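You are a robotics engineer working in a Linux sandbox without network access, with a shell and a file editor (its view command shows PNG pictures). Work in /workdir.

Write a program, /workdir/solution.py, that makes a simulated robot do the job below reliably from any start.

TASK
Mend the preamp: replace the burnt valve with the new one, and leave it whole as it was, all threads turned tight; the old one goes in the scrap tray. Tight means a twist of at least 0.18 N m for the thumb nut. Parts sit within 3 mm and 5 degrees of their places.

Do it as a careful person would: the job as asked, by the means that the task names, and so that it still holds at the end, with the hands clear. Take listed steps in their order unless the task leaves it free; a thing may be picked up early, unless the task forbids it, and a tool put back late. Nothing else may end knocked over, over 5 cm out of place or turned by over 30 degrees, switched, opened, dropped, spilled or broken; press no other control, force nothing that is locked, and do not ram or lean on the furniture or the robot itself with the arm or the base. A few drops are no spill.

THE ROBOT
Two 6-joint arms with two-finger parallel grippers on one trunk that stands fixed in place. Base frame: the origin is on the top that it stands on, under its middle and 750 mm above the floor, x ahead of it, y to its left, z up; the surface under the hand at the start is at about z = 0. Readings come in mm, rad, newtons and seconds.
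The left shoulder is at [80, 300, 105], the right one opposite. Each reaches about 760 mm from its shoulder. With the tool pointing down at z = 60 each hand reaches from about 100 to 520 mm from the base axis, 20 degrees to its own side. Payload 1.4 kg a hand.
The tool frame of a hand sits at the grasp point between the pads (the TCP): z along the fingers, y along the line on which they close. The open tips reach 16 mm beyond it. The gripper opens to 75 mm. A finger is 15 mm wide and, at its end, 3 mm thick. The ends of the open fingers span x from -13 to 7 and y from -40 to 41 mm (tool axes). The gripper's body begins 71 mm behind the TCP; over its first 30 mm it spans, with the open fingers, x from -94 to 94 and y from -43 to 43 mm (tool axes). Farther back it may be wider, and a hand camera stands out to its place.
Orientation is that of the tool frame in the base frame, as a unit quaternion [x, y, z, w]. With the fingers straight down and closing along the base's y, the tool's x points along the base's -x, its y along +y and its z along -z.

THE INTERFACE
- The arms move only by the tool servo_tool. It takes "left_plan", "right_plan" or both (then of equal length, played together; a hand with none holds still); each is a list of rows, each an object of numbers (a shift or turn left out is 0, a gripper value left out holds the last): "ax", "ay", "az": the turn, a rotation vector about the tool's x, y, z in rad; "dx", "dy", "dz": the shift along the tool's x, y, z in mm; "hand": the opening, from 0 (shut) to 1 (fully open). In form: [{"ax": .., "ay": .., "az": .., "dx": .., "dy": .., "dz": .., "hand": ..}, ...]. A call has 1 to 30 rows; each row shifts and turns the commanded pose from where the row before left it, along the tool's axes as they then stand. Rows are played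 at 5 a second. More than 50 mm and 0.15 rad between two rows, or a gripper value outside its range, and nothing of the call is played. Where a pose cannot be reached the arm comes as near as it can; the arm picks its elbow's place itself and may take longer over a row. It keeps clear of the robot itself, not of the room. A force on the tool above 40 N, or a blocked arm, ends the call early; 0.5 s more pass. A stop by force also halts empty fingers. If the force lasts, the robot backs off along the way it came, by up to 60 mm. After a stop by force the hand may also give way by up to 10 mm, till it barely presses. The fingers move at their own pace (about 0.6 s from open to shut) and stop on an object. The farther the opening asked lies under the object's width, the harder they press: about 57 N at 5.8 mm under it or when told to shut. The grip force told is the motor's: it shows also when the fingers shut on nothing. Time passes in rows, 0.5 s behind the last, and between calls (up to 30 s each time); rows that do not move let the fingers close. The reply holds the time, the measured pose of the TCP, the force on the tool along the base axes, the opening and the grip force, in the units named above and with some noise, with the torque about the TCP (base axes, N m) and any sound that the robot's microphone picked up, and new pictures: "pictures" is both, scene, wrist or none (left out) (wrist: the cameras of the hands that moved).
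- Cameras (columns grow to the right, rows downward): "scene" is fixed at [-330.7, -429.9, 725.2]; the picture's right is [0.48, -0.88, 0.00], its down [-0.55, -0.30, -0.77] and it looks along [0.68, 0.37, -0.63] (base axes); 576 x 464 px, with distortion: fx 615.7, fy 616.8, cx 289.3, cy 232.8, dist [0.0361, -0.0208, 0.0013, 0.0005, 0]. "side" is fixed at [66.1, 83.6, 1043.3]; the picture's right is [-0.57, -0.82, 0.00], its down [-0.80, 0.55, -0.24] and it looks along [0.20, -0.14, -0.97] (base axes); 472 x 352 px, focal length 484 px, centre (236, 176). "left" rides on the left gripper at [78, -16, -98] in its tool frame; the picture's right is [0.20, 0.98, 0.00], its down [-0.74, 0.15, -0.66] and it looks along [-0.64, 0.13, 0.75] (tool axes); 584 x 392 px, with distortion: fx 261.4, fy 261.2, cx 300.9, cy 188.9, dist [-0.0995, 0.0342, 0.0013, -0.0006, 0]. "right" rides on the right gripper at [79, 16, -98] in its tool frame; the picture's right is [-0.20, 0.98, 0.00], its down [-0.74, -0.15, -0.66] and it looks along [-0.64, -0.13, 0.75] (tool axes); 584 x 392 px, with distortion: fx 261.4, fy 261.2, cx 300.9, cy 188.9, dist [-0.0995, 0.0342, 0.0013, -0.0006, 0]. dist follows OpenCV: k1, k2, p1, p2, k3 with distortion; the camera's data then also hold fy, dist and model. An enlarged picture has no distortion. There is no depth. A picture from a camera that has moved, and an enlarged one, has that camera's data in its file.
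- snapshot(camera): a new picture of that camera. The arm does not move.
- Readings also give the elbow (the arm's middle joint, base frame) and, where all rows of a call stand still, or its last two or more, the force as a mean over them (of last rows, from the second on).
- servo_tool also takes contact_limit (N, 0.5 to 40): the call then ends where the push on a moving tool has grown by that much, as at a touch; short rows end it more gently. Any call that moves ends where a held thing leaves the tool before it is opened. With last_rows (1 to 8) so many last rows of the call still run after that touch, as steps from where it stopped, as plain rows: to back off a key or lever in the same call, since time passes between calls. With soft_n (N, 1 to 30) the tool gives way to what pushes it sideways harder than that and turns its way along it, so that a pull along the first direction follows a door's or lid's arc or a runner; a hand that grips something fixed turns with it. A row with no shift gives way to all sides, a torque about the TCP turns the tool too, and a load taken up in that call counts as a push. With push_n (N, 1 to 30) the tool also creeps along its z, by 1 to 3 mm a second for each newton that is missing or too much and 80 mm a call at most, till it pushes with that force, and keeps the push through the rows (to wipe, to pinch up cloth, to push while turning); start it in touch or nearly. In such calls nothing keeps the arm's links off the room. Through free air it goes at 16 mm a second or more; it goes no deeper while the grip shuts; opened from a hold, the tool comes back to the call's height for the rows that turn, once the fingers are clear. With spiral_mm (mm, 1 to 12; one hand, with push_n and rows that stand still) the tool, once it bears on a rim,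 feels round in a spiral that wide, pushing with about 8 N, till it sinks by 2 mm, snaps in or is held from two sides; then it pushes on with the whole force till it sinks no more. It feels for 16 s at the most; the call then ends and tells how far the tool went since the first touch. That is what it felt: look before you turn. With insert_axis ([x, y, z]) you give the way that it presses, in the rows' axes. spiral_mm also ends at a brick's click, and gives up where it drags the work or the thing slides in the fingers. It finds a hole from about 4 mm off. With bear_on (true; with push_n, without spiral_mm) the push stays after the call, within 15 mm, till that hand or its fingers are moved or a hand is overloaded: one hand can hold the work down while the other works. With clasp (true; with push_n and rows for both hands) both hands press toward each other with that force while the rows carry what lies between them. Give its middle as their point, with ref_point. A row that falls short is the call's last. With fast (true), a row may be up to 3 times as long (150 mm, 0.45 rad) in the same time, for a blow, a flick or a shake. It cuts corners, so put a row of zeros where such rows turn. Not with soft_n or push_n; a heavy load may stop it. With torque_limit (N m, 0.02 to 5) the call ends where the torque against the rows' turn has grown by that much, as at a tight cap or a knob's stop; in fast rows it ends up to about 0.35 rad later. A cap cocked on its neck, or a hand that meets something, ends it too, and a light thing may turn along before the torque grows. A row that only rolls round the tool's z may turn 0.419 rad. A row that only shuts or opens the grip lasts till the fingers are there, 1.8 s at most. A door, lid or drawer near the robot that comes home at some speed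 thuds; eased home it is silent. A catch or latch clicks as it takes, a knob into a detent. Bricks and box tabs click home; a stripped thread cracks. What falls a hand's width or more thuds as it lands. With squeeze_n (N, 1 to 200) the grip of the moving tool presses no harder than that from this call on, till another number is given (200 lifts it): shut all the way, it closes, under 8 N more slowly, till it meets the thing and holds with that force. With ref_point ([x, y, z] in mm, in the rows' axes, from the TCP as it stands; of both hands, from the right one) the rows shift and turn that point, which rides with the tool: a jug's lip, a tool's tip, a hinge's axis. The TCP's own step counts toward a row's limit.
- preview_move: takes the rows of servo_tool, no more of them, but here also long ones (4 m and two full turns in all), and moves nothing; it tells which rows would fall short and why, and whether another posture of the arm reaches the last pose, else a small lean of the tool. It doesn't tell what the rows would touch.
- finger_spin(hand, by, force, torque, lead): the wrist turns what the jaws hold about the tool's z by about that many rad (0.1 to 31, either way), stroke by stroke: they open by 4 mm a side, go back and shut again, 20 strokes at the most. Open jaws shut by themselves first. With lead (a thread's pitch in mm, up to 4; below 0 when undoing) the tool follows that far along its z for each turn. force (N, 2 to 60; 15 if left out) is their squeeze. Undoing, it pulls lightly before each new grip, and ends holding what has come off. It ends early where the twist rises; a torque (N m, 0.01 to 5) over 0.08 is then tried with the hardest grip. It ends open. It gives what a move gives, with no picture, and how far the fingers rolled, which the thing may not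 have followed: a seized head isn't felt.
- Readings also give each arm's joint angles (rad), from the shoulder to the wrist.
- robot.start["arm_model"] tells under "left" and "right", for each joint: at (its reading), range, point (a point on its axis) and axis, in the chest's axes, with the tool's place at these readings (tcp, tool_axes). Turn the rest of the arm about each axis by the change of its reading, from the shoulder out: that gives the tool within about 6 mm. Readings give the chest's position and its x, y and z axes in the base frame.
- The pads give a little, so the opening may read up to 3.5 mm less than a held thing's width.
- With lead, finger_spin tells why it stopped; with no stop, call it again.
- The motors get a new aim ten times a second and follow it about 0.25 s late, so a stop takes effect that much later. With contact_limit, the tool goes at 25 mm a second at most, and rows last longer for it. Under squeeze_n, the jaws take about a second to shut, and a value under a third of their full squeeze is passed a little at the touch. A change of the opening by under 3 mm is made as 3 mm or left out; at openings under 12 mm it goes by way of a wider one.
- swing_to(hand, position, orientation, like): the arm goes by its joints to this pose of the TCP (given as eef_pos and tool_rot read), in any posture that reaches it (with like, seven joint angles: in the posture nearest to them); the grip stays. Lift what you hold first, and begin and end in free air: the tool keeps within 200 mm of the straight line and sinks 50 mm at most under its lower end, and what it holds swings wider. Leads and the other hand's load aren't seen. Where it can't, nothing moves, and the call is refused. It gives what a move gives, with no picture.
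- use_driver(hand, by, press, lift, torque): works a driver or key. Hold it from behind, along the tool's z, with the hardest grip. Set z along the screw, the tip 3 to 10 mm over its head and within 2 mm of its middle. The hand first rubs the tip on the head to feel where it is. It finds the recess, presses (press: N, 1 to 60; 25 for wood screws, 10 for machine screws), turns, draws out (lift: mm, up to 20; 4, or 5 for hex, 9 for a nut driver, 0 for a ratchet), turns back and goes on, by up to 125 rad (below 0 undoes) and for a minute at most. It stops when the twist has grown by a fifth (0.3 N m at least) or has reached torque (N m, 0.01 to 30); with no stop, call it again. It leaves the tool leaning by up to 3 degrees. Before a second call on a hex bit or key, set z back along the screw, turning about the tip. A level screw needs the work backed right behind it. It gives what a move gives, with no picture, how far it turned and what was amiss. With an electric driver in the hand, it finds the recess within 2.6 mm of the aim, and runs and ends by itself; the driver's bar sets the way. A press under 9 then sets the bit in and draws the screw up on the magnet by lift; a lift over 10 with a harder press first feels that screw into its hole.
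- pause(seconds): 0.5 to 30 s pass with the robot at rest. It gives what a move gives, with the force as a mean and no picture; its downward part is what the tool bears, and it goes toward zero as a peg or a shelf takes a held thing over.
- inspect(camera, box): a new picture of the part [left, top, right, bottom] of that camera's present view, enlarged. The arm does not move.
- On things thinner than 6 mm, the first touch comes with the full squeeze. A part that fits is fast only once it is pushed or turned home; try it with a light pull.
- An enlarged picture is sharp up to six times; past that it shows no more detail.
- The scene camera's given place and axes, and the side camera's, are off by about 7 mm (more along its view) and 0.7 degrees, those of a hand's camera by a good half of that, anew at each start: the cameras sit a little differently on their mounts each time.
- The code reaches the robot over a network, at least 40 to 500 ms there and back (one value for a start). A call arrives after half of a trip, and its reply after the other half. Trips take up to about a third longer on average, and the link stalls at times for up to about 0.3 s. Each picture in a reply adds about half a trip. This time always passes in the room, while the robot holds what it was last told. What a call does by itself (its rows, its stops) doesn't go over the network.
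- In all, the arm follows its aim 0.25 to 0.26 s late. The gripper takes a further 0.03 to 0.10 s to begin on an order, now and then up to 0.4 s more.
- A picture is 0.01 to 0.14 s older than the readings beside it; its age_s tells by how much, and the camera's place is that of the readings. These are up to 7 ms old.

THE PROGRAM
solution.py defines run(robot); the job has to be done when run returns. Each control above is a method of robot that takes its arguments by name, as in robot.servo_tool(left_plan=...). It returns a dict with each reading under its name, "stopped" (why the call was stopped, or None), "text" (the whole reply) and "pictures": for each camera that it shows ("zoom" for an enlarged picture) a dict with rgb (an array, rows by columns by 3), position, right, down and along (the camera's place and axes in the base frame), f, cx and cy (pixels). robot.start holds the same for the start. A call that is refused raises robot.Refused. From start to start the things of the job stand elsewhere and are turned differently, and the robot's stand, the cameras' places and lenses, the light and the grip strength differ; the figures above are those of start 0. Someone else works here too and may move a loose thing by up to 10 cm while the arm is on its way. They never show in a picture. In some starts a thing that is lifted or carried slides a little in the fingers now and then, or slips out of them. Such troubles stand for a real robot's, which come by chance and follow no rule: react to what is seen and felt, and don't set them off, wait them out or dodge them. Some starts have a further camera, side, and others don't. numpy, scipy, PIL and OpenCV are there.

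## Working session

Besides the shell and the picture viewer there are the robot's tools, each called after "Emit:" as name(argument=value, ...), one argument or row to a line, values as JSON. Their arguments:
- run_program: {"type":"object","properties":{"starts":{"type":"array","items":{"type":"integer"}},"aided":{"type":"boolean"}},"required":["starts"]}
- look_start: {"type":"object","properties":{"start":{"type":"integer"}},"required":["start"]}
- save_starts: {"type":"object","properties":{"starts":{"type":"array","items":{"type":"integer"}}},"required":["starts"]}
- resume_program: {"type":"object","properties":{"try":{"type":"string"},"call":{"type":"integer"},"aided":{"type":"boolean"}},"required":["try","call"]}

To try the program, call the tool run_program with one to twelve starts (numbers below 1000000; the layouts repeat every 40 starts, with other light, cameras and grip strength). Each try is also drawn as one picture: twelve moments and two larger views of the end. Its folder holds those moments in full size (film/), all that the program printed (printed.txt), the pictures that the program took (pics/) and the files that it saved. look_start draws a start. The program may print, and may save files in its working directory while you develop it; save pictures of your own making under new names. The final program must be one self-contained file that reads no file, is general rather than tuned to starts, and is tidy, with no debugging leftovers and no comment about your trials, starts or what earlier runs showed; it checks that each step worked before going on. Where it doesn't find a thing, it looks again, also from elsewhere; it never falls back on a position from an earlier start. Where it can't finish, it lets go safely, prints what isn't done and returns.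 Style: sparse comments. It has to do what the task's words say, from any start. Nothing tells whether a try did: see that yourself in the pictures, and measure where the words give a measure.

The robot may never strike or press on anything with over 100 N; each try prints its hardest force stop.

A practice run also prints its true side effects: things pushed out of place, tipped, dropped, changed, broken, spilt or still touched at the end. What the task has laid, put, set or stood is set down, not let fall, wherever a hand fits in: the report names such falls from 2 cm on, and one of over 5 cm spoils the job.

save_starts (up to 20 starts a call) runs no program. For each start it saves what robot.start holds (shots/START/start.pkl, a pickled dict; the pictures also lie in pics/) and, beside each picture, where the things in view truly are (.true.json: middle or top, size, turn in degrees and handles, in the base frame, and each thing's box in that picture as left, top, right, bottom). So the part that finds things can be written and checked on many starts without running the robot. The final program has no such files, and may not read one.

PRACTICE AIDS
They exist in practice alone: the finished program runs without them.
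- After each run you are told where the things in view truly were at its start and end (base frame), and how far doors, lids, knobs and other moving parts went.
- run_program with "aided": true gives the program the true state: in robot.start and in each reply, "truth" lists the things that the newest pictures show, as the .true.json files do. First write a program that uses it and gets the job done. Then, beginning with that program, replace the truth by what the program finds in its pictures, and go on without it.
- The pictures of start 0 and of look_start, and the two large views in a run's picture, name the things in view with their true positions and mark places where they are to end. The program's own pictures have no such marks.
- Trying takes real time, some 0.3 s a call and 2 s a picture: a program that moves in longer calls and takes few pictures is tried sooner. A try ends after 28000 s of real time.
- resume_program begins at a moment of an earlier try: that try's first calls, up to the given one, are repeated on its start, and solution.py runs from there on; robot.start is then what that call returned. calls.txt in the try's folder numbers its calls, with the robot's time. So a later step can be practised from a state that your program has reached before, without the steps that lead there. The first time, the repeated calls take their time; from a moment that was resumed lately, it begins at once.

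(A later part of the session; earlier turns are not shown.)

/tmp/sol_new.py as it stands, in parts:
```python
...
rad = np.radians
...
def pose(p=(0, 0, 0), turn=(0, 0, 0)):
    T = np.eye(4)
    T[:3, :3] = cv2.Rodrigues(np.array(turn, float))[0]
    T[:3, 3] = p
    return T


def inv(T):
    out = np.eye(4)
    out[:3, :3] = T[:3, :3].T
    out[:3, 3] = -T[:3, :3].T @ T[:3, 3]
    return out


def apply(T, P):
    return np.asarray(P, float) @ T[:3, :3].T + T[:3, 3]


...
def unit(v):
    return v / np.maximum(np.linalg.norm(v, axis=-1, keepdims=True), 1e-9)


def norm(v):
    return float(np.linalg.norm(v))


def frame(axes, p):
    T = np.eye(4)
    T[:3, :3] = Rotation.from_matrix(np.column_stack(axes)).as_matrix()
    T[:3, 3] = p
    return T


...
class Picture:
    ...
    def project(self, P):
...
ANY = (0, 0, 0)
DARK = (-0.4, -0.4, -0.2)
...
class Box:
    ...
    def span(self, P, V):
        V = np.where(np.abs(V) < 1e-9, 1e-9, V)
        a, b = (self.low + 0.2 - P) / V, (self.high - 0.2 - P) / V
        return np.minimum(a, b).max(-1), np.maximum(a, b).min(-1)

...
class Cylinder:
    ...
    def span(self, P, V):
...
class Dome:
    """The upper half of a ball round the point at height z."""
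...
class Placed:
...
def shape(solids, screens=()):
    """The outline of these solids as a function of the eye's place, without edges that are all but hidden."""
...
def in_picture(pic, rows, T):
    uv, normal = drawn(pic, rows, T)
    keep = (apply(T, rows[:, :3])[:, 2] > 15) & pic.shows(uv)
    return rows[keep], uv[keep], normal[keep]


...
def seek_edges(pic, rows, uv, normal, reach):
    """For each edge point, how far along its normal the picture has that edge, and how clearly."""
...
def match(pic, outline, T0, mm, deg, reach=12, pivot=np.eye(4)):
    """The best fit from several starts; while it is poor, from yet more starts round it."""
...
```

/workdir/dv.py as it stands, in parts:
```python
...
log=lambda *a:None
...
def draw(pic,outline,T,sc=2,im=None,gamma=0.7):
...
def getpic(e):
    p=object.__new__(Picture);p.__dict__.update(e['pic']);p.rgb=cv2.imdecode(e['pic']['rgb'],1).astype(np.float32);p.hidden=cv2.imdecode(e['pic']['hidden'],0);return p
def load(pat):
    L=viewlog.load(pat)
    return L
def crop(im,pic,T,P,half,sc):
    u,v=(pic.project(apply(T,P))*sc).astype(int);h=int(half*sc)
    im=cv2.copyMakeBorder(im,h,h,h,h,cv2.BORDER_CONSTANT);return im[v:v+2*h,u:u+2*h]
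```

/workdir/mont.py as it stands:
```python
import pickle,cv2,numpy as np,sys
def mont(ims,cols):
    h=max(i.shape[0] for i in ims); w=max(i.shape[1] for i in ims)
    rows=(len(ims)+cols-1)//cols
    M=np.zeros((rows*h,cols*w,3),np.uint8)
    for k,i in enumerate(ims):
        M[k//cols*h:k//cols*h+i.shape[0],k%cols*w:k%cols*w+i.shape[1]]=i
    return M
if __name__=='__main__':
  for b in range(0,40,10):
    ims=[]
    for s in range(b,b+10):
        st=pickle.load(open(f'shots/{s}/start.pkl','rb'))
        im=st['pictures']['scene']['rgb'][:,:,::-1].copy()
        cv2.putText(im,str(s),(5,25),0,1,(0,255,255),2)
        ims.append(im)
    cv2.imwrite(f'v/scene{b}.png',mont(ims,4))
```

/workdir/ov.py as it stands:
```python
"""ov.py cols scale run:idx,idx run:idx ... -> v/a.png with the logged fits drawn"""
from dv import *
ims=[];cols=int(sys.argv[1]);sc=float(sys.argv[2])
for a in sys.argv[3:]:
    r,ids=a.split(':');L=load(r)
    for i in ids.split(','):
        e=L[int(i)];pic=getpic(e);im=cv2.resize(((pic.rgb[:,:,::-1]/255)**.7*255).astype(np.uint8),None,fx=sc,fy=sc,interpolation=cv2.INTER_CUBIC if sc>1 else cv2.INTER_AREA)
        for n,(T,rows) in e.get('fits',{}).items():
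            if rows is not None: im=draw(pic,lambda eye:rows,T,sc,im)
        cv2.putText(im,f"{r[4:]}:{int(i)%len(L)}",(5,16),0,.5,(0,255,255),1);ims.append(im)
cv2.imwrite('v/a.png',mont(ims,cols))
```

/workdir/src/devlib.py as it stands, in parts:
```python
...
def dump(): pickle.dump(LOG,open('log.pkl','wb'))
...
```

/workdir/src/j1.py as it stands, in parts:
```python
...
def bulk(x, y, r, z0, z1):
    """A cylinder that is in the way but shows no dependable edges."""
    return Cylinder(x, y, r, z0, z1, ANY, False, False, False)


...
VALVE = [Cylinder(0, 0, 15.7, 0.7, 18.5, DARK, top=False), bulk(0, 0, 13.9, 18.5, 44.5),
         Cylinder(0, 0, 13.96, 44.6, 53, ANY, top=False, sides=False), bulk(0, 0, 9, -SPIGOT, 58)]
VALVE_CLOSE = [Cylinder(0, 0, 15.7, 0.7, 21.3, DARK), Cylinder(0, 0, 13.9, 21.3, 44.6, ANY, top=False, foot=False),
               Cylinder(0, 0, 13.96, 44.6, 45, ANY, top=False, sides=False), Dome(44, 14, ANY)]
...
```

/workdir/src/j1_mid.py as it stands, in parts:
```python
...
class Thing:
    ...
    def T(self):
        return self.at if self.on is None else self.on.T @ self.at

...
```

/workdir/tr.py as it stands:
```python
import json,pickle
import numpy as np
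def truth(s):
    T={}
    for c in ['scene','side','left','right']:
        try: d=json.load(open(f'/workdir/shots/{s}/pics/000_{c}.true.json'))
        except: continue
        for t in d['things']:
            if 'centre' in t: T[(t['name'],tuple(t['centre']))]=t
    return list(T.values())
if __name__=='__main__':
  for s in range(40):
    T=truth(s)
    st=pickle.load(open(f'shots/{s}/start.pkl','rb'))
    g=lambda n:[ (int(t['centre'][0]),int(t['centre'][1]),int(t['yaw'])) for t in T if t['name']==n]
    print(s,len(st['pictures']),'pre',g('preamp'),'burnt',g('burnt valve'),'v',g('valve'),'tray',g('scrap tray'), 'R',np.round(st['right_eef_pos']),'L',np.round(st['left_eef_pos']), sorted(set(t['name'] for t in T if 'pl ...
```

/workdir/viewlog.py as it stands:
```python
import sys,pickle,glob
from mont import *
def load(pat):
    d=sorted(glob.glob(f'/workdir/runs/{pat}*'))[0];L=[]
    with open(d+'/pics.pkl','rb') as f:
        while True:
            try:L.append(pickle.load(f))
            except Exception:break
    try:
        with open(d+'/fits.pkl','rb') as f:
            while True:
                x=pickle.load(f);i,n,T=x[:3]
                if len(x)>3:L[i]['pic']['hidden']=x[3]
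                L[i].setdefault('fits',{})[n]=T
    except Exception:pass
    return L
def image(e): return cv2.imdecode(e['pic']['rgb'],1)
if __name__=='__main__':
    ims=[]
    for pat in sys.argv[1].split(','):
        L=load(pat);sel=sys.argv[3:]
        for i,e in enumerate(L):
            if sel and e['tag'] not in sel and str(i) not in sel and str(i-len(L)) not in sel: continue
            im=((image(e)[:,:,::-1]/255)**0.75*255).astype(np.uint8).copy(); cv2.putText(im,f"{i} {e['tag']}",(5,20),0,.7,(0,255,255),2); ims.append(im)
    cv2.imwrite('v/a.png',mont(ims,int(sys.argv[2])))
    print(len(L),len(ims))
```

```bash
cd /workdir && cat runs/0[234]*/log.txt | grep -E "^in hand (new )?valve" | awk '{i=($3=="new")?6:5; print $3, $i, $(i+1)}' | awk '{k=$1" "$2; n[k]++; s[k]+=$3; if($3<0.75) lo[k]++; if($3<0.6) ll[k]++} END{for(k in n) print k, n[k], s[k]/n[k], lo[k], ll[k]}'; grep -E "^in hand (new )?valve [0-9]+ 64" runs/0[234]*/log.txt | sed -E "s/  +/ /g" | cut -c1-150
```

```text
valve 10 136 0.899118  
valve 11 19 0.715263 19 
new 64 18 0.805556 3 
new 10 473 0.896554  
new 11 15 0.685333 14 1
valve 64 13 0.824615  
runs/022_start112/log.txt:in hand new valve 79 64 0.73 41 [-13.27 -0.16 33.81] axis [-51.11 1.98]
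runs/022_start112/log.txt:in hand new valve 81 64 0.77 53 [-12.74 -0.46 33.28] axis [-52.77 2.07]
runs/022_start112/log.txt:in hand new valve 100 64 0.73 33 [-0.07 0.14 41.26] axis [-0.8 0.21]
runs/022_start116/log.txt:in hand new valve 44 64 0.79 37 [-2.15 -1.02 43.47] axis [-1.39 0.55]
runs/022_start118/log.txt:in hand new valve 44 64 0.80 36 [-0.6 -1.49 43.09] axis [-1.37 -0.21]
runs/022_start120/log.txt:in hand new valve 63 64 0.73 33 [-1.83 -0.53 41.49] axis [-0.52 -0.07]
runs/022_start121/log.txt:in hand new valve 58 64 0.89 39 [-0.73 -1.17 43.03] axis [-1.04 0.22]
runs/023_start104/log.txt:in hand valve 35 64 0.83 39 [-1.27 0.62 41.73] axis [-14.59 -0.2 ]
runs/023_start106/log.txt:in hand valve 34 64 0.85 40 [-1.62 0.66 41.89] axis [-14.75 0. ]
runs/023_start109/log.txt:in hand valve 34 64 0.85 39 [-1.92 0.71 41.39] axis [-14.4 0.23]
runs/023_start110/log.txt:in hand valve 34 64 0.84 41 [ 2.2 -0.03 47.15] axis [-17.37 0.01]
runs/023_start112/log.txt:in hand valve 35 64 0.84 41 [ 3.18 -0.22 46.59] axis [-17.38 0.23]
runs/023_start8/log.txt:in hand valve 34 64 0.81 38 [-2.48 0.69 41.61] axis [-14.6 0.1]
runs/025_start101/log.txt:in hand valve 55 64 0.81 39 [ 2.98 -0.2 46.64] axis [-16.97 0.49]
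runs/025_start102/log.txt:in hand valve 42 64 0.81 39 [ 3.57 -0.03 46.2 ] axis [-17.13 -0.05]
runs/025_start102/log.txt:in hand new valve 105 64 0.88 42 [-2.99 -0.1 37.77] axis [-44.58 -2.31]
runs/025_start103/log.txt:in hand valve 41 64 0.80 37 [-1.47 0.67 42.16] axis [-14.56 -0.23]
runs/025_start107/log.txt:in hand valve 41 64 0.83 39 [-2.78 0.7 42.77] axis [-14.68 0.08]
runs/025_start107/log.txt:in hand new valve 67 64 0.81 39 [-5.85 -1.96 47.86] axis [-32.42 0.08]
runs/025_start107/log.txt:in hand new valve 74 64 0.78 39 [-8.09 -2.77 49.71] axis [-32.38 0.27]
runs/025_start111/log.txt:in hand new valve 54 64 0.75 48 [-3.75 -0.12 36.8 ] axis [-54.59 1.74]
runs/025_start111/log.txt:in hand new valve 69 64 0.90 47 [-3.78 0.04 37.41] axis [-43.37 0.7 ]
runs/025_start114/log.txt:in hand valve 51 64 0.81 38 [-2.97 0.79 42.04] axis [-14.39 0.27]
runs/025_start114/log.txt:in hand new valve 61 64 0.98 47 [ 2.33 1.03 52.77] axis [-27.7 1.33]
runs/025_start116/log.txt:in hand valve 48 64 0.85 40 [-1.27 0.63 43.19] axis [-14.67 -0.18]
runs/025_start117/log.txt:in hand new valve 67 64 0.78 51 [-4.13 0.04 37.02] axis [-53.5 -0.33]
runs/025_start119/log.txt:in hand valve 92 64 0.79 37 [-1.1 0.65 41.94] axis [-14.86 -0.08]
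runs/025_start119/log.txt:in hand new valve 113 64 0.85 33 [-4.38 -0.2 31.48] axis [55.24 -0.32]
runs/025_start119/log.txt:in hand new valve 124 64 0.78 39 [-1.95 0.54 37.32] axis [-44.11 -0.86]
runs/025_start119/log.txt:in hand new valve 129 64 0.78 40 [-3.71 0.09 38.04] axis [-43.8 -1.04]
runs/048_start606/log.txt:in hand new valve 12 64 0.77 36 [ 5.48 -4.69 48.78] axis [13.9 -2.61]
```

```bash
cd /workdir && python3 ov.py 3 1.0 048_start606:11,12,15,17 048_start637:12,15 && grep -E "^in hand" runs/048_start637/log.txt | head -4; sed -n 60,100p dv.py
```

```text
in hand new valve 12 10 0.87 40 [ 2.45  0.17 42.17] axis [ 5.2  -0.29]
in hand new valve 15 10 0.87 40 [ 0.44 -0.02 39.88] axis [ 0.09 -0.02]
in hand new valve 17 10 0.85 39 [ 0.33  0.02 40.01] axis [-0.03 -0.11]
in hand new valve 19 10 0.87 39 [ 0.31  0.01 40.05] axis [-0.09 -0.03]
        for v,(Ai,B,b) in zip(views,keep):
            x=Ai@(b-B@d);v[1]=v[1]@pose(x[:3],x[3:])
    if verbose:print('mad',np.median(np.abs(np.concatenate(allr))),'\n',p,'\n',np.sqrt(np.diag(np.linalg.inv(H)))*0.3)
    return p
def onplane(pic,T,uv,z):
    C=inv(T);d=pic.rays(uv)@C[:3,:3].T;return C[:3,3]+d*((z-C[2,3])/d[:,2])[:,None]
import viewlog
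def getpic(e):
    p=object.__new__(Picture);p.__dict__.update(e['pic']);p.rgb=cv2.imdecode(e['pic']['rgb'],1).astype(np.float32);p.hidden=cv2.imdecode(e['pic']['hidden'],0);return p
def load(pat):
    L=viewlog.load(pat)
    return L
def crop(im,pic,T,P,half,sc):
    u,v=(pic.project(apply(T,P))*sc).astype(int);h=int(half*sc)
    im=cv2.copyMakeBorder(im,h,h,h,h,cv2.BORDER_CONSTANT);return im[v:v+2*h,u:u+2*h]
```

View /workdir/v/a.png

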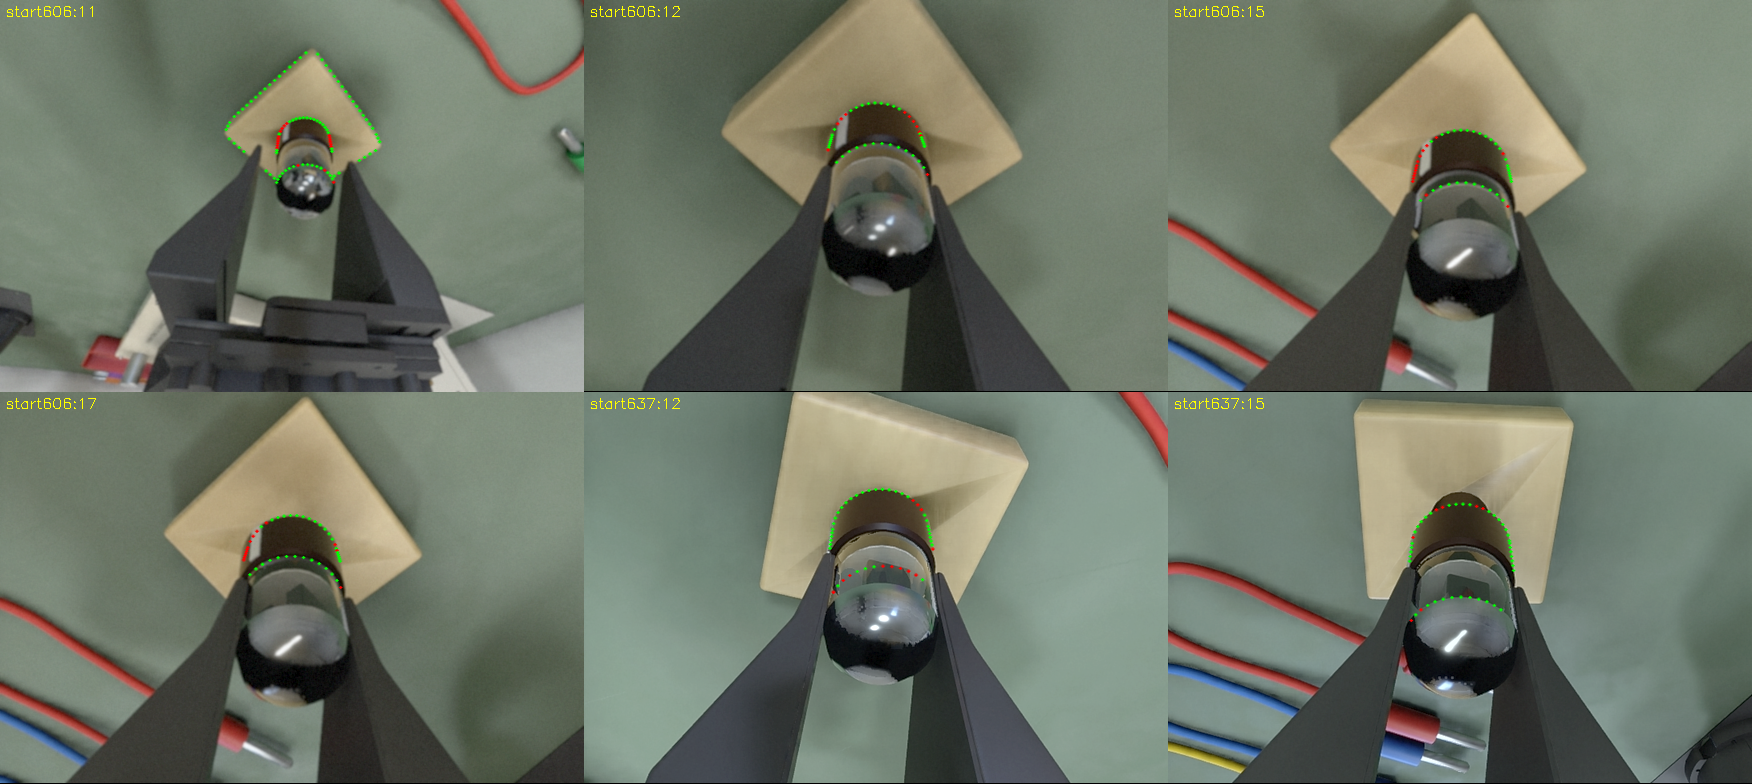

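```bash
cd /workdir && cat viewlog.py | head -30; cat > ih_data.py <<'EOF'
from dv import *
import re,os
out=[]
for r in sorted(glob.glob('runs/02[2-9]*')+glob.glob('runs/03*')+glob.glob('runs/04*')):
    if not os.path.exists(r+'/log.txt') or not os.path.exists(r+'/pics.pkl'): continue
    lines=[l for l in open(r+'/log.txt') if re.match(r'in hand (new )?valve',l)]
    if not lines: continue
    try: L=load(r[5:])
    except Exception as e: print(r,e);continue
    for l in lines:
        m=re.match(r'in hand (new valve|valve) (\d+) (\d+) ([\d.]+) (\d+)',l)
        name,i=m[1],int(m[2])
        if i>=len(L) or name not in L[i].get('fits',{}): continue
        e=L[i];T,rows=e['fits'][name]
        mids=np.unique(rows[:,6:9].round(3),axis=0)
        if len(mids)!=2: continue
        dark=rows[rows[:,9:].any(1)]
        if not len(dark): continue
        a=dark[0,6:9];b=mids[np.argmax(np.linalg.norm(mids-a,axis=1))]
        z=unit(b-a);x=unit(np.cross(Y,z));at=frame([x,np.cross(z,x),z],a-9.6*z)
        out.append(dict(run=r[5:],i=i,name=name,reach=int(m[3]),share=float(m[4]),e={k:e[k] for k in('pic','mount','side','width')},prior=at,old=e['mount']@T@at))
pickle.dump(out,open('ih.pkl','wb'));print(len(out))
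EOF
python3 ih_data.py; ls -la ih.pkl
```

```text
import sys,pickle,glob
from mont import *
def load(pat):
    d=sorted(glob.glob(f'/workdir/runs/{pat}*'))[0];L=[]
    with open(d+'/pics.pkl','rb') as f:
        while True:
            try:L.append(pickle.load(f))
            except Exception:break
    try:
        with open(d+'/fits.pkl','rb') as f:
            while True:
                x=pickle.load(f);i,n,T=x[:3]
                if len(x)>3:L[i]['pic']['hidden']=x[3]
                L[i].setdefault('fits',{})[n]=T
    except Exception:pass
    return L
def image(e): return cv2.imdecode(e['pic']['rgb'],1)
if __name__=='__main__':
    ims=[]
    for pat in sys.argv[1].split(','):
        L=load(pat);sel=sys.argv[3:]
        for i,e in enumerate(L):
            if sel and e['tag'] not in sel and str(i) not in sel and str(i-len(L)) not in sel: continue
            im=((image(e)[:,:,::-1]/255)**0.75*255).astype(np.uint8).copy(); cv2.putText(im,f"{i} {e['tag']}",(5,20),0,.7,(0,255,255),2); ims.append(im)
    cv2.imwrite('v/a.png',mont(ims,int(sys.argv[2])))
    print(len(L),len(ims))
674
-rw-r--r-- 1 agent agent 216782692 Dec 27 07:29 ih.pkl
```

```bash
cd /workdir && cat > ih_eval.py <<'EOF'
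from dv import *
import time
D=pickle.load(open('ih.pkl','rb'))
MODELS=dict(old=VALVE,close=VALVE_CLOSE,dome=VALVE[:3]+[Dome(44,14,ANY)],
 rim=[Cylinder(0,0,15.7,0.7,21.3,DARK),bulk(0,0,13.9,21.3,44.5),Cylinder(0,0,13.96,44.6,45,ANY,top=False,sides=False),Dome(44,14,ANY)])
def inhand(pic,M,at,solids,wide=True):
    outline=shape([Placed(s,at) for s in solids])
    f=match(pic,outline,inv(M),(1.5,1,1.5),(1.5,2,1.5),10);w=0
    if f.share<0.75 and wide:
        s=match(pic,outline,inv(M),(6,1,6),(1.5,10,1.5),64)
        if s.share>max(0.66,f.share+0.15): f=s;w=1
    return (M@f.T@at if f.share>0.5 else at),f,w,outline
def diff(A,B):
    d=inv(A)@B
    return np.r_[apply(d,-13.5*Z)+13.5*Z,np.degrees(d[:2,2])]
if __name__=='__main__':
    sel=D[::5]+[d for d in D if d['run']=='048_start606']
    for k,sol in MODELS.items():
        t=time.time();R=[]
        for d in sel:
            pic=getpic(d['e']);at,f,w,_=inhand(pic,d['e']['mount'],d['prior'],sol,False)
            R.append(np.r_[f.share,f.count,diff(d['old'],at)])
        R=np.array(R)
        print(k,len(R),'share pct',np.percentile(R[:,0],[2,10,50,90]),'count',np.median(R[:,1]),'median diff',np.median(R[:,2:],0),'p90',np.percentile(abs(R[:,2:]),90,axis=0),'%.0fs'%(time.time()-t))
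        print('   606:',R[-4:,0])
EOF
python3 ih_eval.py
```

```text
old 139 share pct [0.7  0.74 0.89 0.98] count 42.0 median diff [ 0.    0.    0.   -0.   -0.01] p90 [0.92 0.21 0.36 1.02 0.35] 36s
   606: [0.56 0.72 0.76 0.72]
close 139 share pct [0.54 0.6  0.66 0.72] count 63.0 median diff [-0.01  0.02 -0.08 -0.12  0.02] p90 [2.07 0.48 1.6  2.55 0.77] 111s
   606: [0.51 0.48 0.47 0.55]
dome 139 share pct [0.62 0.72 0.86 0.91] count 49.0 median diff [ 0.02  0.02 -0.01 -0.06 -0.  ] p90 [1.37 0.31 1.34 1.93 0.47] 53s
   606: [0.5  0.72 0.76 0.72]
rim 139 share pct [0.53 0.6  0.67 0.72] count 60.0 median diff [ 0.03  0.03 -0.12 -0.04  0.02] p90 [2.35 0.5  1.44 2.69 0.65] 108s
   606: [0.54 0.52 0.53 0.53]
```

```bash
cd /workdir && cat > ih_show.py <<'EOF'
from ih_eval import *
pick=[d for d in D if d['run']=='048_start606'][:1]+[d for d in D if d['run']=='048_start637'][1:2]+[d for d in D if d['run']=='042_start501'][0:7:3]+[d for d in D if d['run']=='042_start533'][4:5]
ims=[]
for d in pick:
    pic=getpic(d['e']);M=d['e']['mount']
    at=d['prior'] if d['run']=='048_start606' else d['old']
    outline=shape([Placed(s,at) for s in VALVE_CLOSE])
    im=draw(pic,outline,inv(M),2.2)
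    h=cv2.resize(pic.hidden,None,fx=2.2,fy=2.2,interpolation=cv2.INTER_NEAREST)
    cs,_=cv2.findContours(h,cv2.RETR_LIST,cv2.CHAIN_APPROX_NONE);cv2.drawContours(im,cs,-1,(255,128,0),1)
    ims.append(crop(im,pic,inv(M),apply(at,26*Z),135,2.2))
cv2.imwrite('v/a.png',mont(ims,3))
EOF
python3 ih_show.py
```

```text
(no output)
```

View /workdir/v/a.png

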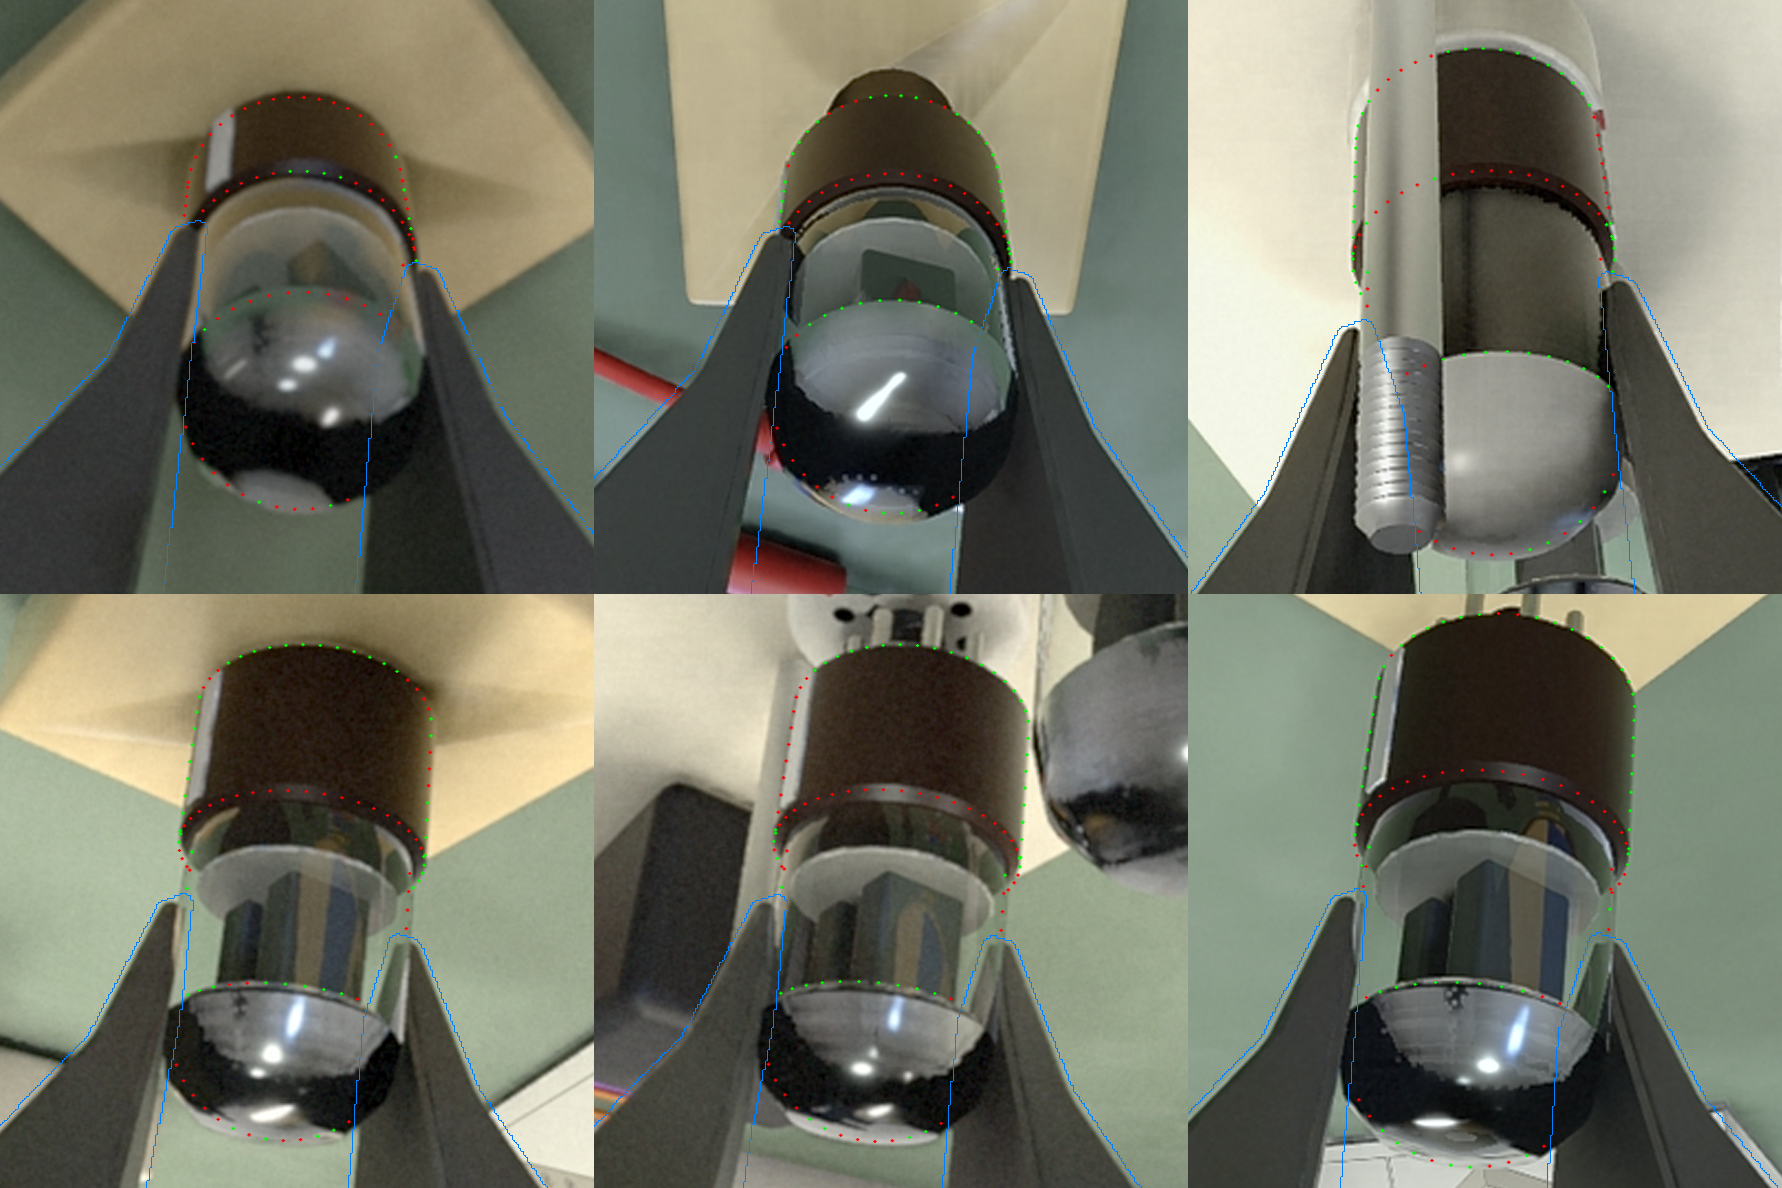

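```bash
cd /workdir && cat > ih_scan.py <<'EOF'
from ih_eval import *
sel=[d for d in D if d['share']>0.85][::5]
P=[(getpic(d['e']),d['e']['mount'],d['old'],d['name']) for d in sel]
def score(solid):
    g=[];off=[]
    for pic,M,at,name in P:
        T=inv(M)@at
        rows,uv,n=in_picture(pic,solid.outline(inv(T)[:3,3]),T)
        if len(rows)<3: continue
        o,c=seek_edges(pic,rows,uv,n,4)
        slack=0.35*pic.f[0]/apply(T,rows[:,:3])[:,2]
        g.append(((c>.15)&(abs(o)<slack)).mean());off.append(np.median(o))
    return '%.2f(%+.1f)'%(np.mean(g),np.median(off))
print(len(P))
for r in (13.5,14,14.5,15,15.5):
    print('dome r',r,[ (z,score(Dome(z,r,ANY))) for z in (42.5,43,43.5,44,44.5,45)])
for r in (13.5,13.9,14.3):
    print('ring r',r,[(z,score(Cylinder(0,0,r,z,z+.4,ANY,top=False,sides=False))) for z in (20.5,21,21.5,22,22.5)])
for r in (11.5,12,12.5,13):
    print('mica r',r,[(z,score(Cylinder(0,0,r,z,z+.4,ANY,top=False,sides=False))) for z in (24,25,26,27,28,29)])
EOF
python3 ih_scan.py
```

```text
90
dome r 13.5 [(42.5, '0.23(+0.1)'), (43, '0.29(-0.1)'), (43.5, '0.21(+0.1)'), (44, '0.28(+0.9)'), (44.5, '0.38(+0.3)'), (45, '0.36(-0.3)')]
dome r 14 [(42.5, '0.29(-0.2)'), (43, '0.21(+0.4)'), (43.5, '0.29(+0.9)'), (44, '0.38(+0.6)'), (44.5, '0.43(-0.3)'), (45, '0.39(-1.0)')]
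dome r 14.5 [(42.5, '0.22(+0.6)'), (43, '0.32(+1.0)'), (43.5, '0.46(+0.5)'), (44, '0.46(-0.6)'), (44.5, '0.39(-1.3)'), (45, '0.24(-1.5)')]
dome r 15 [(42.5, '0.38(+1.0)'), (43, '0.51(+0.0)'), (43.5, '0.48(-1.0)'), (44, '0.35(-1.5)'), (44.5, '0.20(-1.7)'), (45, '0.16(-1.0)')]
dome r 15.5 [(42.5, '0.56(-0.0)'), (43, '0.47(-1.2)'), (43.5, '0.29(-1.9)'), (44, '0.18(-1.7)'), (44.5, '0.15(-0.8)'), (45, '0.12(-0.1)')]
ring r 13.5 [(20.5, '0.55(+0.1)'), (21, '0.35(+0.2)'), (21.5, '0.35(+0.8)'), (22, '0.45(+0.3)'), (22.5, '0.41(+0.9)')]
ring r 13.9 [(20.5, '0.51(-0.7)'), (21, '0.56(-0.5)'), (21.5, '0.38(-0.1)'), (22, '0.44(-0.4)'), (22.5, '0.58(+0.1)')]
ring r 14.3 [(20.5, '0.30(-1.4)'), (21, '0.48(-0.1)'), (21.5, '0.39(-0.6)'), (22, '0.31(-0.7)'), (22.5, '0.45(-0.8)')]
mica r 11.5 [(24, '0.19(-0.9)'), (25, '0.50(-0.5)'), (26, '0.14(+2.2)'), (27, '0.11(+2.7)'), (28, '0.25(-0.3)'), (29, '0.24(-0.1)')]
mica r 12 [(24, '0.17(-0.6)'), (25, '0.29(-1.7)'), (26, '0.45(+1.2)'), (27, '0.13(+1.9)'), (28, '0.24(+0.2)'), (29, '0.31(+0.2)')]
mica r 12.5 [(24, '0.15(-0.1)'), (25, '0.13(-2.7)'), (26, '0.67(+0.1)'), (27, '0.24(+1.8)'), (28, '0.23(+1.1)'), (29, '0.32(+0.0)')]
mica r 13 [(24, '0.17(+1.0)'), (25, '0.12(-0.5)'), (26, '0.42(-1.2)'), (27, '0.41(+1.4)'), (28, '0.22(+2.0)'), (29, '0.27(-0.0)')]
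```

```bash
cd /workdir && cat > ih_slide.py <<'EOF'
from ih_eval import *
import multiprocessing as mp
cv2.setNumThreads(1)
ring=lambda r,z:Cylinder(0,0,r,z,z+.3,ANY,top=False,sides=False)
V={'old':VALVE,
   'dome':[VALVE[0],VALVE[1],ring(13.96,44.6),Dome(42.7,15.3,ANY)],
   'mica':[VALVE[0],bulk(0,0,11.5,18.5,44.5),ring(13.96,44.6),Dome(42.7,15.3,ANY),ring(12.5,26)]}
Dome.span=lambda self,P,Vv:Cylinder(0,0,1,self.at[2]+3,self.at[2]+4,ANY).span(P,Vv)
new=[d for d in D if d['name']=='new valve']
sel=[d for d in new if d['share']>0.85][::9]+[d for d in new if d['reach']==11 and d['run']!='048_start606']
d=dict([d for d in D if d['run']=='048_start606'][0]);d['old']=d['prior'];sel.append(d)
del D,new
def job(k):
    d=sel[k];pic=getpic(d['e']);M=d['e']['mount'];rng=np.random.default_rng(k);out={}
    for case in range(2):
        s=np.eye(4) if case==0 else pose((rng.uniform(-4,4),0,rng.choice([-1,1])*rng.uniform(4,10)),Y*rad(rng.uniform(-10,10)))
        at=s@(d['prior'] if case==0 and d['reach']!=64 else d['old'])
        for v,sol in V.items():
            outline=shape([Placed(x,at) for x in sol])
            f=match(pic,outline,inv(M),(1.5,1,1.5),(1.5,2,1.5),10)
            w=match(pic,outline,inv(M),(6,1,6),(1.5,10,1.5),64)
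            out[case,v]=[np.r_[x.share,x.count,diff(d['old'],M@x.T@at)] for x in (f,w)]
    return out
if __name__=='__main__':
    print(len(sel))
    with mp.Pool(2) as p: R=p.map(job,range(len(sel)))
    pickle.dump((R,[(d['run'],d['i'],d['share']) for d in sel]),open('ih_slide.pkl','wb'))
EOF
export OMP_NUM_THREADS=1 OPENBLAS_NUM_THREADS=1; time python3 ih_slide.py
cat > ih_rep.py <<'EOF'
import pickle,numpy as np
np.set_printoptions(precision=2,suppress=True,linewidth=170)
R,I=pickle.load(open('ih_slide.pkl','rb'))
err=lambda x:np.maximum(np.linalg.norm(x[:,2:5],axis=1)/3.5,abs(x[:,5:]).max(1)/5)
for v in sorted({k[1] for k in R[0]}):
    for case in (0,1):
        f=np.array([r[case,v][0] for r in R]);w=np.array([r[case,v][1] for r in R])
        gf,gw=err(f)<1,err(w)<1
        print(v,case,'tight good',gf.sum(),'/',len(f),'share good',np.percentile(f[gf,0],[5,50]) if gf.any() else '','bad',np.percentile(f[~gf,0],[50,95]) if (~gf).any() else '',
              '| wide good',gw.sum(),np.percentile(w[gw,0],[5,50]),'bad',np.percentile(w[~gw,0],[50,95]) if (~gw).any() else '')
    print('   606',R[-1][0,v])
EOF
python3 ih_rep.py
```

```text
55
dome 0 tight good 55 / 55 share good [0.6  0.86] bad  | wide good 47 [0.68 0.88] bad [0.73 0.85]
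dome 1 tight good 25 / 55 share good [0.64 0.82] bad [0.63 0.74] | wide good 44 [0.66 0.87] bad [0.68 0.78]
   606 [array([ 0.54, 30.  , -1.28,  0.06,  0.53,  0.15, -0.25]), array([  0.73,  43.  ,   8.06,   1.97,  -9.77, -13.6 ,  -3.02])]
mica 0 tight good 54 / 55 share good [0.63 0.87] bad [0.81 0.81] | wide good 49 [0.69 0.88] bad [0.73 0.84]
mica 1 tight good 25 / 55 share good [0.6  0.86] bad [0.65 0.76] | wide good 46 [0.69 0.88] bad [0.71 0.81]
   606 [array([ 0.6 , 43.  , -1.22,  0.05,  0.37,  0.12, -0.19]), array([ 0.67, 50.  ,  0.49,  0.81, -4.7 ,  1.53, -0.26])]
old 0 tight good 55 / 55 share good [0.66 0.89] bad  | wide good 51 [0.71 0.91] bad [0.73 0.83]
old 1 tight good 19 / 55 share good [0.64 0.87] bad [0.71 0.8 ] | wide good 47 [0.71 0.91] bad [0.71 0.78]
   606 [array([ 0.56, 25.  , -0.97,  0.15, -0.34,  0.35, -0.2 ]), array([ 0.69, 31.  ,  0.24,  0.81, -3.91,  1.37, -0.35])]
real	2m32.416s
user	4m42.484s
sys	0m2.069s
```

```bash
cd /workdir && cat > ih_shift.py <<'EOF'
from ih_eval import *
import multiprocessing as mp
cv2.setNumThreads(1)
sel=[d for d in D if d['reach']==64 or d['reach']==11 and d['name']=='new valve']
del D
def job(k):
    d=sel[k];pic=getpic(d['e']);M=d['e']['mount'];at=d['prior']
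    outline=shape([Placed(x,at) for x in VALVE])
    f=match(pic,outline,inv(M),(1.5,1,1.5),(1.5,2,1.5),10)
    w=match(pic,outline,inv(M),(6,1,6),(1.5,10,1.5),64)
    sh=lambda x:norm(pic.project(apply(x.T,at[:3,3]))-pic.project(apply(inv(M),at[:3,3])))
    return '%s %3d %-9s %d lean %3.0f tight %.2f %4.1f | wide %.2f px %4.1f %s'%(d['run'],d['i'],d['name'],d['reach'],np.degrees(at[0,2]),f.share,sh(f),w.share,sh(w),diff(at,M@w.T@at).round(1))
if __name__=='__main__':
    with mp.Pool(2) as p: print('\n'.join(p.map(job,range(len(sel)))))
EOF
export OMP_NUM_THREADS=1 OPENBLAS_NUM_THREADS=1; python3 ih_shift.py; sed -n 1,40p fake.py
```

```text
022_start112  75 new valve 11 lean -46 tight 0.75 14.5 | wide 0.70 px  8.8 [ 2.1 -1.8  1.4 -2.7  0.9]
022_start112  79 new valve 64 lean -46 tight 0.57  7.4 | wide 0.72 px  7.4 [-4.1  1.7 -0.2  9.9 -0.4]
022_start112  81 new valve 64 lean -51 tight 0.67  4.0 | wide 0.77 px  3.0 [-3.8  0.3 -0.2  4.   0.1]
022_start112  98 new valve 11 lean  -1 tight 0.73  0.3 | wide 0.73 px  0.3 [-0.2  0.1  0.4 -0.1 -0.1]
022_start112 100 new valve 64 lean  -1 tight 0.73  0.1 | wide 0.73 px  0.4 [ 0.2  0.1 -0.8  0.3 -0.1]
022_start112 102 new valve 11 lean  -1 tight 0.75  0.4 | wide 0.75 px  0.4 [ 0.4  0.  -0.4 -0.1 -0.1]
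022_start116  44 new valve 64 lean   0 tight 0.63  2.6 | wide 0.72 px  3.7 [ 0.  -0.1 -2.8  1.4  0.2]
022_start116  54 new valve 11 lean -46 tight 0.44 17.3 | wide 0.45 px 13.8 [-5.6 -4.2 -1.1 11.7  4.5]
022_start118  44 new valve 64 lean   0 tight 0.67  1.3 | wide 0.79 px  2.8 [ 0.9  0.9 -3.9  1.7 -0.6]
022_start119  46 new valve 11 lean  -0 tight 0.62  7.6 | wide 0.77 px  6.0 [  5.2   2.7  -5.3 -13.4  -2.3]
022_start119  56 new valve 11 lean  46 tight 0.68  3.6 | wide 0.76 px  3.1 [ 0.5  0.9  0.3  2.1 -1.5]
022_start120  63 new valve 64 lean   0 tight 0.76  1.8 | wide 0.75 px  1.6 [ 1.  -0.2 -1.3  0.5 -0.2]
022_start120 147 new valve 11 lean   0 tight 0.68  4.2 | wide 0.68 px  4.2 [ 0.5  1.4  0.3 -0.  -0.6]
022_start121  58 new valve 64 lean   0 tight 0.68  1.2 | wide 0.89 px  2.8 [ 0.8  0.4 -3.6  1.   0. ]
023_start104  35 valve     64 lean -15 tight 0.76  1.2 | wide 0.85 px  1.1 [-1.3  0.   2.1 -0.2  0.1]
023_start106  34 valve     64 lean -15 tight 0.72  2.2 | wide 0.85 px  3.6 [-0.6  0.7  2.4 -0.4 -0.1]
023_start109  34 valve     64 lean -15 tight 0.77  1.2 | wide 0.85 px  0.7 [-1.6  0.5  2.  -0.2 -0. ]
023_start110  34 valve     64 lean -15 tight 0.72  2.8 | wide 0.81 px  1.4 [-2.  -0.2  2.2 -0.4  0.2]
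023_start112  35 valve     64 lean -15 tight 0.74  1.0 | wide 0.83 px  1.8 [ 0.8 -0.8 -2.   2.2  0.3]
023_start8  34 valve     64 lean -15 tight 0.75  0.4 | wide 0.83 px  1.5 [-1.3  0.4  2.3 -0.6 -0.1]
025_start101  55 valve     64 lean -15 tight 0.74  0.5 | wide 0.85 px  2.2 [ 0.3 -0.5 -2.   2.1  0.3]
025_start102  42 valve     64 lean -15 tight 0.68  4.4 | wide 0.81 px  3.2 [ 1.6  0.7 -2.9  2.5 -0.3]
025_start102 105 new valve 64 lean -47 tight 0.72  0.4 | wide 0.85 px  4.6 [ 2.2 -0.1  1.  -4.8 -0.3]
025_start103  41 valve     64 lean -15 tight 0.72  3.4 | wide 0.83 px  4.6 [ 0.   0.3 -2.6  2.1 -0.2]
025_start107  41 valve     64 lean -15 tight 0.73  3.8 | wide 0.85 px  2.3 [-2.3 -0.2  2.1 -0.4  0.1]
025_start107  67 new valve 64 lean -29 tight 0.72  0.2 | wide 0.82 px  5.1 [ 1.   0.9 -3.2  4.4 -0.1]
025_start107  69 new valve 11 lean -32 tight 0.71  0.3 | wide 0.71 px  0.8 [ 0.1 -0.1 -0.4  0.7  0.3]
025_start107  74 new valve 64 lean -33 tight 0.78  0.6 | wide 0.78 px  1.0 [ 2.5  0.  -1.8 -0.1  0. ]
025_start107  80 new valve 11 lean -34 tight 0.73  0.5 | wide 0.73 px  0.5 [-0.5  0.   0.5 -0.6 -0.1]
025_start107  86 new valve 11 lean -34 tight 0.71  3.7 | wide 0.71 px  4.1 [ 0.  -1.2  1.1 -2.3  0.4]
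025_start111  54 new valve 64 lean -55 tight 0.75  6.9 | wide 0.72 px  6.9 [-1.4 -1.5 -1.6 -1.6  1.6]
025_start111  69 new valve 64 lean -46 tight 0.73  1.1 | wide 0.85 px  3.8 [ 1.3 -0.2  1.  -4.3  0.2]
025_start114  51 valve     64 lean -15 tight 0.74  4.6 | wide 0.80 px  3.7 [-2.3 -0.6  2.5 -0.5  0.3]
025_start114  61 new valve 64 lean -28 tight 0.58  7.6 | wide 0.98 px 25.8 [-0.7 -1.3 -8.1 -0.8  1.1]
025_start116  48 valve     64 lean -15 tight 0.71  3.7 | wide 0.83 px  4.2 [-0.1  1.2  1.   0.2 -0. ]
025_start117  67 new valve 64 lean -55 tight 0.73  7.7 | wide 0.77 px  7.6 [ 2.1  0.7 -1.5 -5.  -0.4]
025_start117  68 new valve 11 lean -54 tight 0.75  3.7 | wide 0.75 px  3.7 [-3.7 -0.9 -0.7  3.1  0.8]
025_start119  92 valve     64 lean -15 tight 0.79  1.3 | wide 0.85 px  0.3 [-1.5  0.2  1.8 -0.2 -0.1]
025_start119 113 new valve 64 lean  55 tight 0.68  0.1 | wide 0.84 px  1.7 [ 1.6 -0.4  3.9  1.1 -0.3]
025_start119 124 new valve 64 lean -46 tight 0.69 12.2 | wide 0.76 px 10.4 [-1.6  2.3 -0.9 -3.5 -0.9]
025_start119 129 new valve 64 lean -44 tight 0.78  0.8 | wide 0.81 px  1.0 [ 2.7  0.5 -1.  -0.4 -0.2]
027_start101  63 new valve 11 lean -29 tight 0.75  1.5 | wide 0.85 px  6.6 [-2.4 -0.9 -0.5  1.8  0.6]
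042_start517  52 new valve 11 lean -29 tight 0.79  0.2 | wide 0.79 px  1.1 [ 1.9  0.2 -0.6 -2.4 -0.1]
048_start606  12 new valve 64 lean   0 tight 0.56  3.0 | wide 0.69 px  4.5 [ 0.2  0.8 -3.9  1.4 -0.3]
048_start606  15 new valve 11 lean  14 tight 0.72  1.9 | wide 0.76 px  1.3 [-2.1 -0.4  6.6  3.3  0.3]
048_start606  19 new valve 11 lean  14 tight 0.72  0.6 | wide 0.72 px  0.6 [ 0.5  0.3 -1.2 -0.1 -0.3]
"""kinematic stand-in: perfect arm, blank pictures; for catching slips of the pen"""
import pickle,sys,os
from tr import truth
FK='/tmp/fk%d'%(os.getpid()%7);os.makedirs(FK,exist_ok=True)
src=open(os.environ.get('SOL','/workdir/solution.py')).read();os.chdir(FK)
for f in os.listdir('.'):os.remove(f)
exec(src.replace('- low > 5','- low > 500'))
class Fake:
    class Refused(Exception):pass
    def __init__(s,n): s.start=pickle.load(open(f'/workdir/shots/{n}/start.pkl','rb'));s.n=n
    def snapshot(s,camera,box=None): return dict(pictures={camera:s.start['pictures'][camera]})
    inspect=snapshot
CMD={};ROWS=[0];JOB=[None]
def _call(self,name,**o):
    T=CMD.setdefault(id(self),self.forward(self.q));q=self.q;off=self.offset;self.offset=0*off
    rows=o.get(self.side+'_plan',[]);assert name!='servo_tool' or 0<len(rows)<=30;ROWS[0]+=len(rows)+3
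    for r in rows:
        g=lambda ks:np.array([r.get(k,0) for k in ks]);d,a=g(('dx','dy','dz')),g(('ax','ay','az'));p=3 if o.get('fast') else 1
        assert norm(d)<=50*p and norm(a)<=.15*p,(d,a)
        T=T@pose(d,a)
        if 'hand' in r:self.readings[self.side+'_width']=max(r['hand']*75,55 if norm((JOB[0].cage.T@pose(Z*46)-self.tool)[:2,3])<15 else 26)
    if rows:q=self.aim.copy()
    self.offset=off;CMD[id(self)]=T;qq=self.read('joint angles');qq[self.used]=q;self.readings[self.side+'_joint angles']=qq
    self.readings[self.side+'_ft_torque']=[0,0,3]
    return dict(stopped='torque' if 'torque_limit' in o and not o.get('fast') else None,text='click')
Arm.call=_call;Arm.led=lambda s,p:p
match=lambda pic,o,T0,*a,**k:(o(inv(T0)[:3,3]),Fit(T0,1.,99))[1]
Arm.calibrate=lambda *a:0
Job.seek=Job.seek_round=Round.coloured=lambda *a:True
_stripe=stripe;stripe=lambda *a:(_stripe(*a),np.eye(4))[1]
def _survey(job):
    JOB[0]=job;T=truth(job.right.robot.n)
    for th,name,alt in((job.preamp,'preamp',0),(job.tray,'scrap tray',(300,-380)),(job.holder,'valve holder',(290,190))):
        t=[t for t in T if t['name']==name];th.at=pose(t[0]['centre'][:2]+[0],Z*rad(t[0]['yaw'])) if t else pose((*alt,0),-Z*1.57)
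    job.right.move(hand_pose((200,-200,168),rad(20)));job.burnt=int(os.environ.get('B',0))
    print('--',job.right.robot.n,job.preamp.T[:2,3],np.degrees(yaw_of(job.preamp.T)))
Job.survey=_survey
if __name__=='__main__':
    SHOW=os.environ.get('SHOW','spot,choose').split(',')
    log=lambda *a:print(*a) if a[0] in SHOW or str(a[0]).startswith('Trace') else None
```

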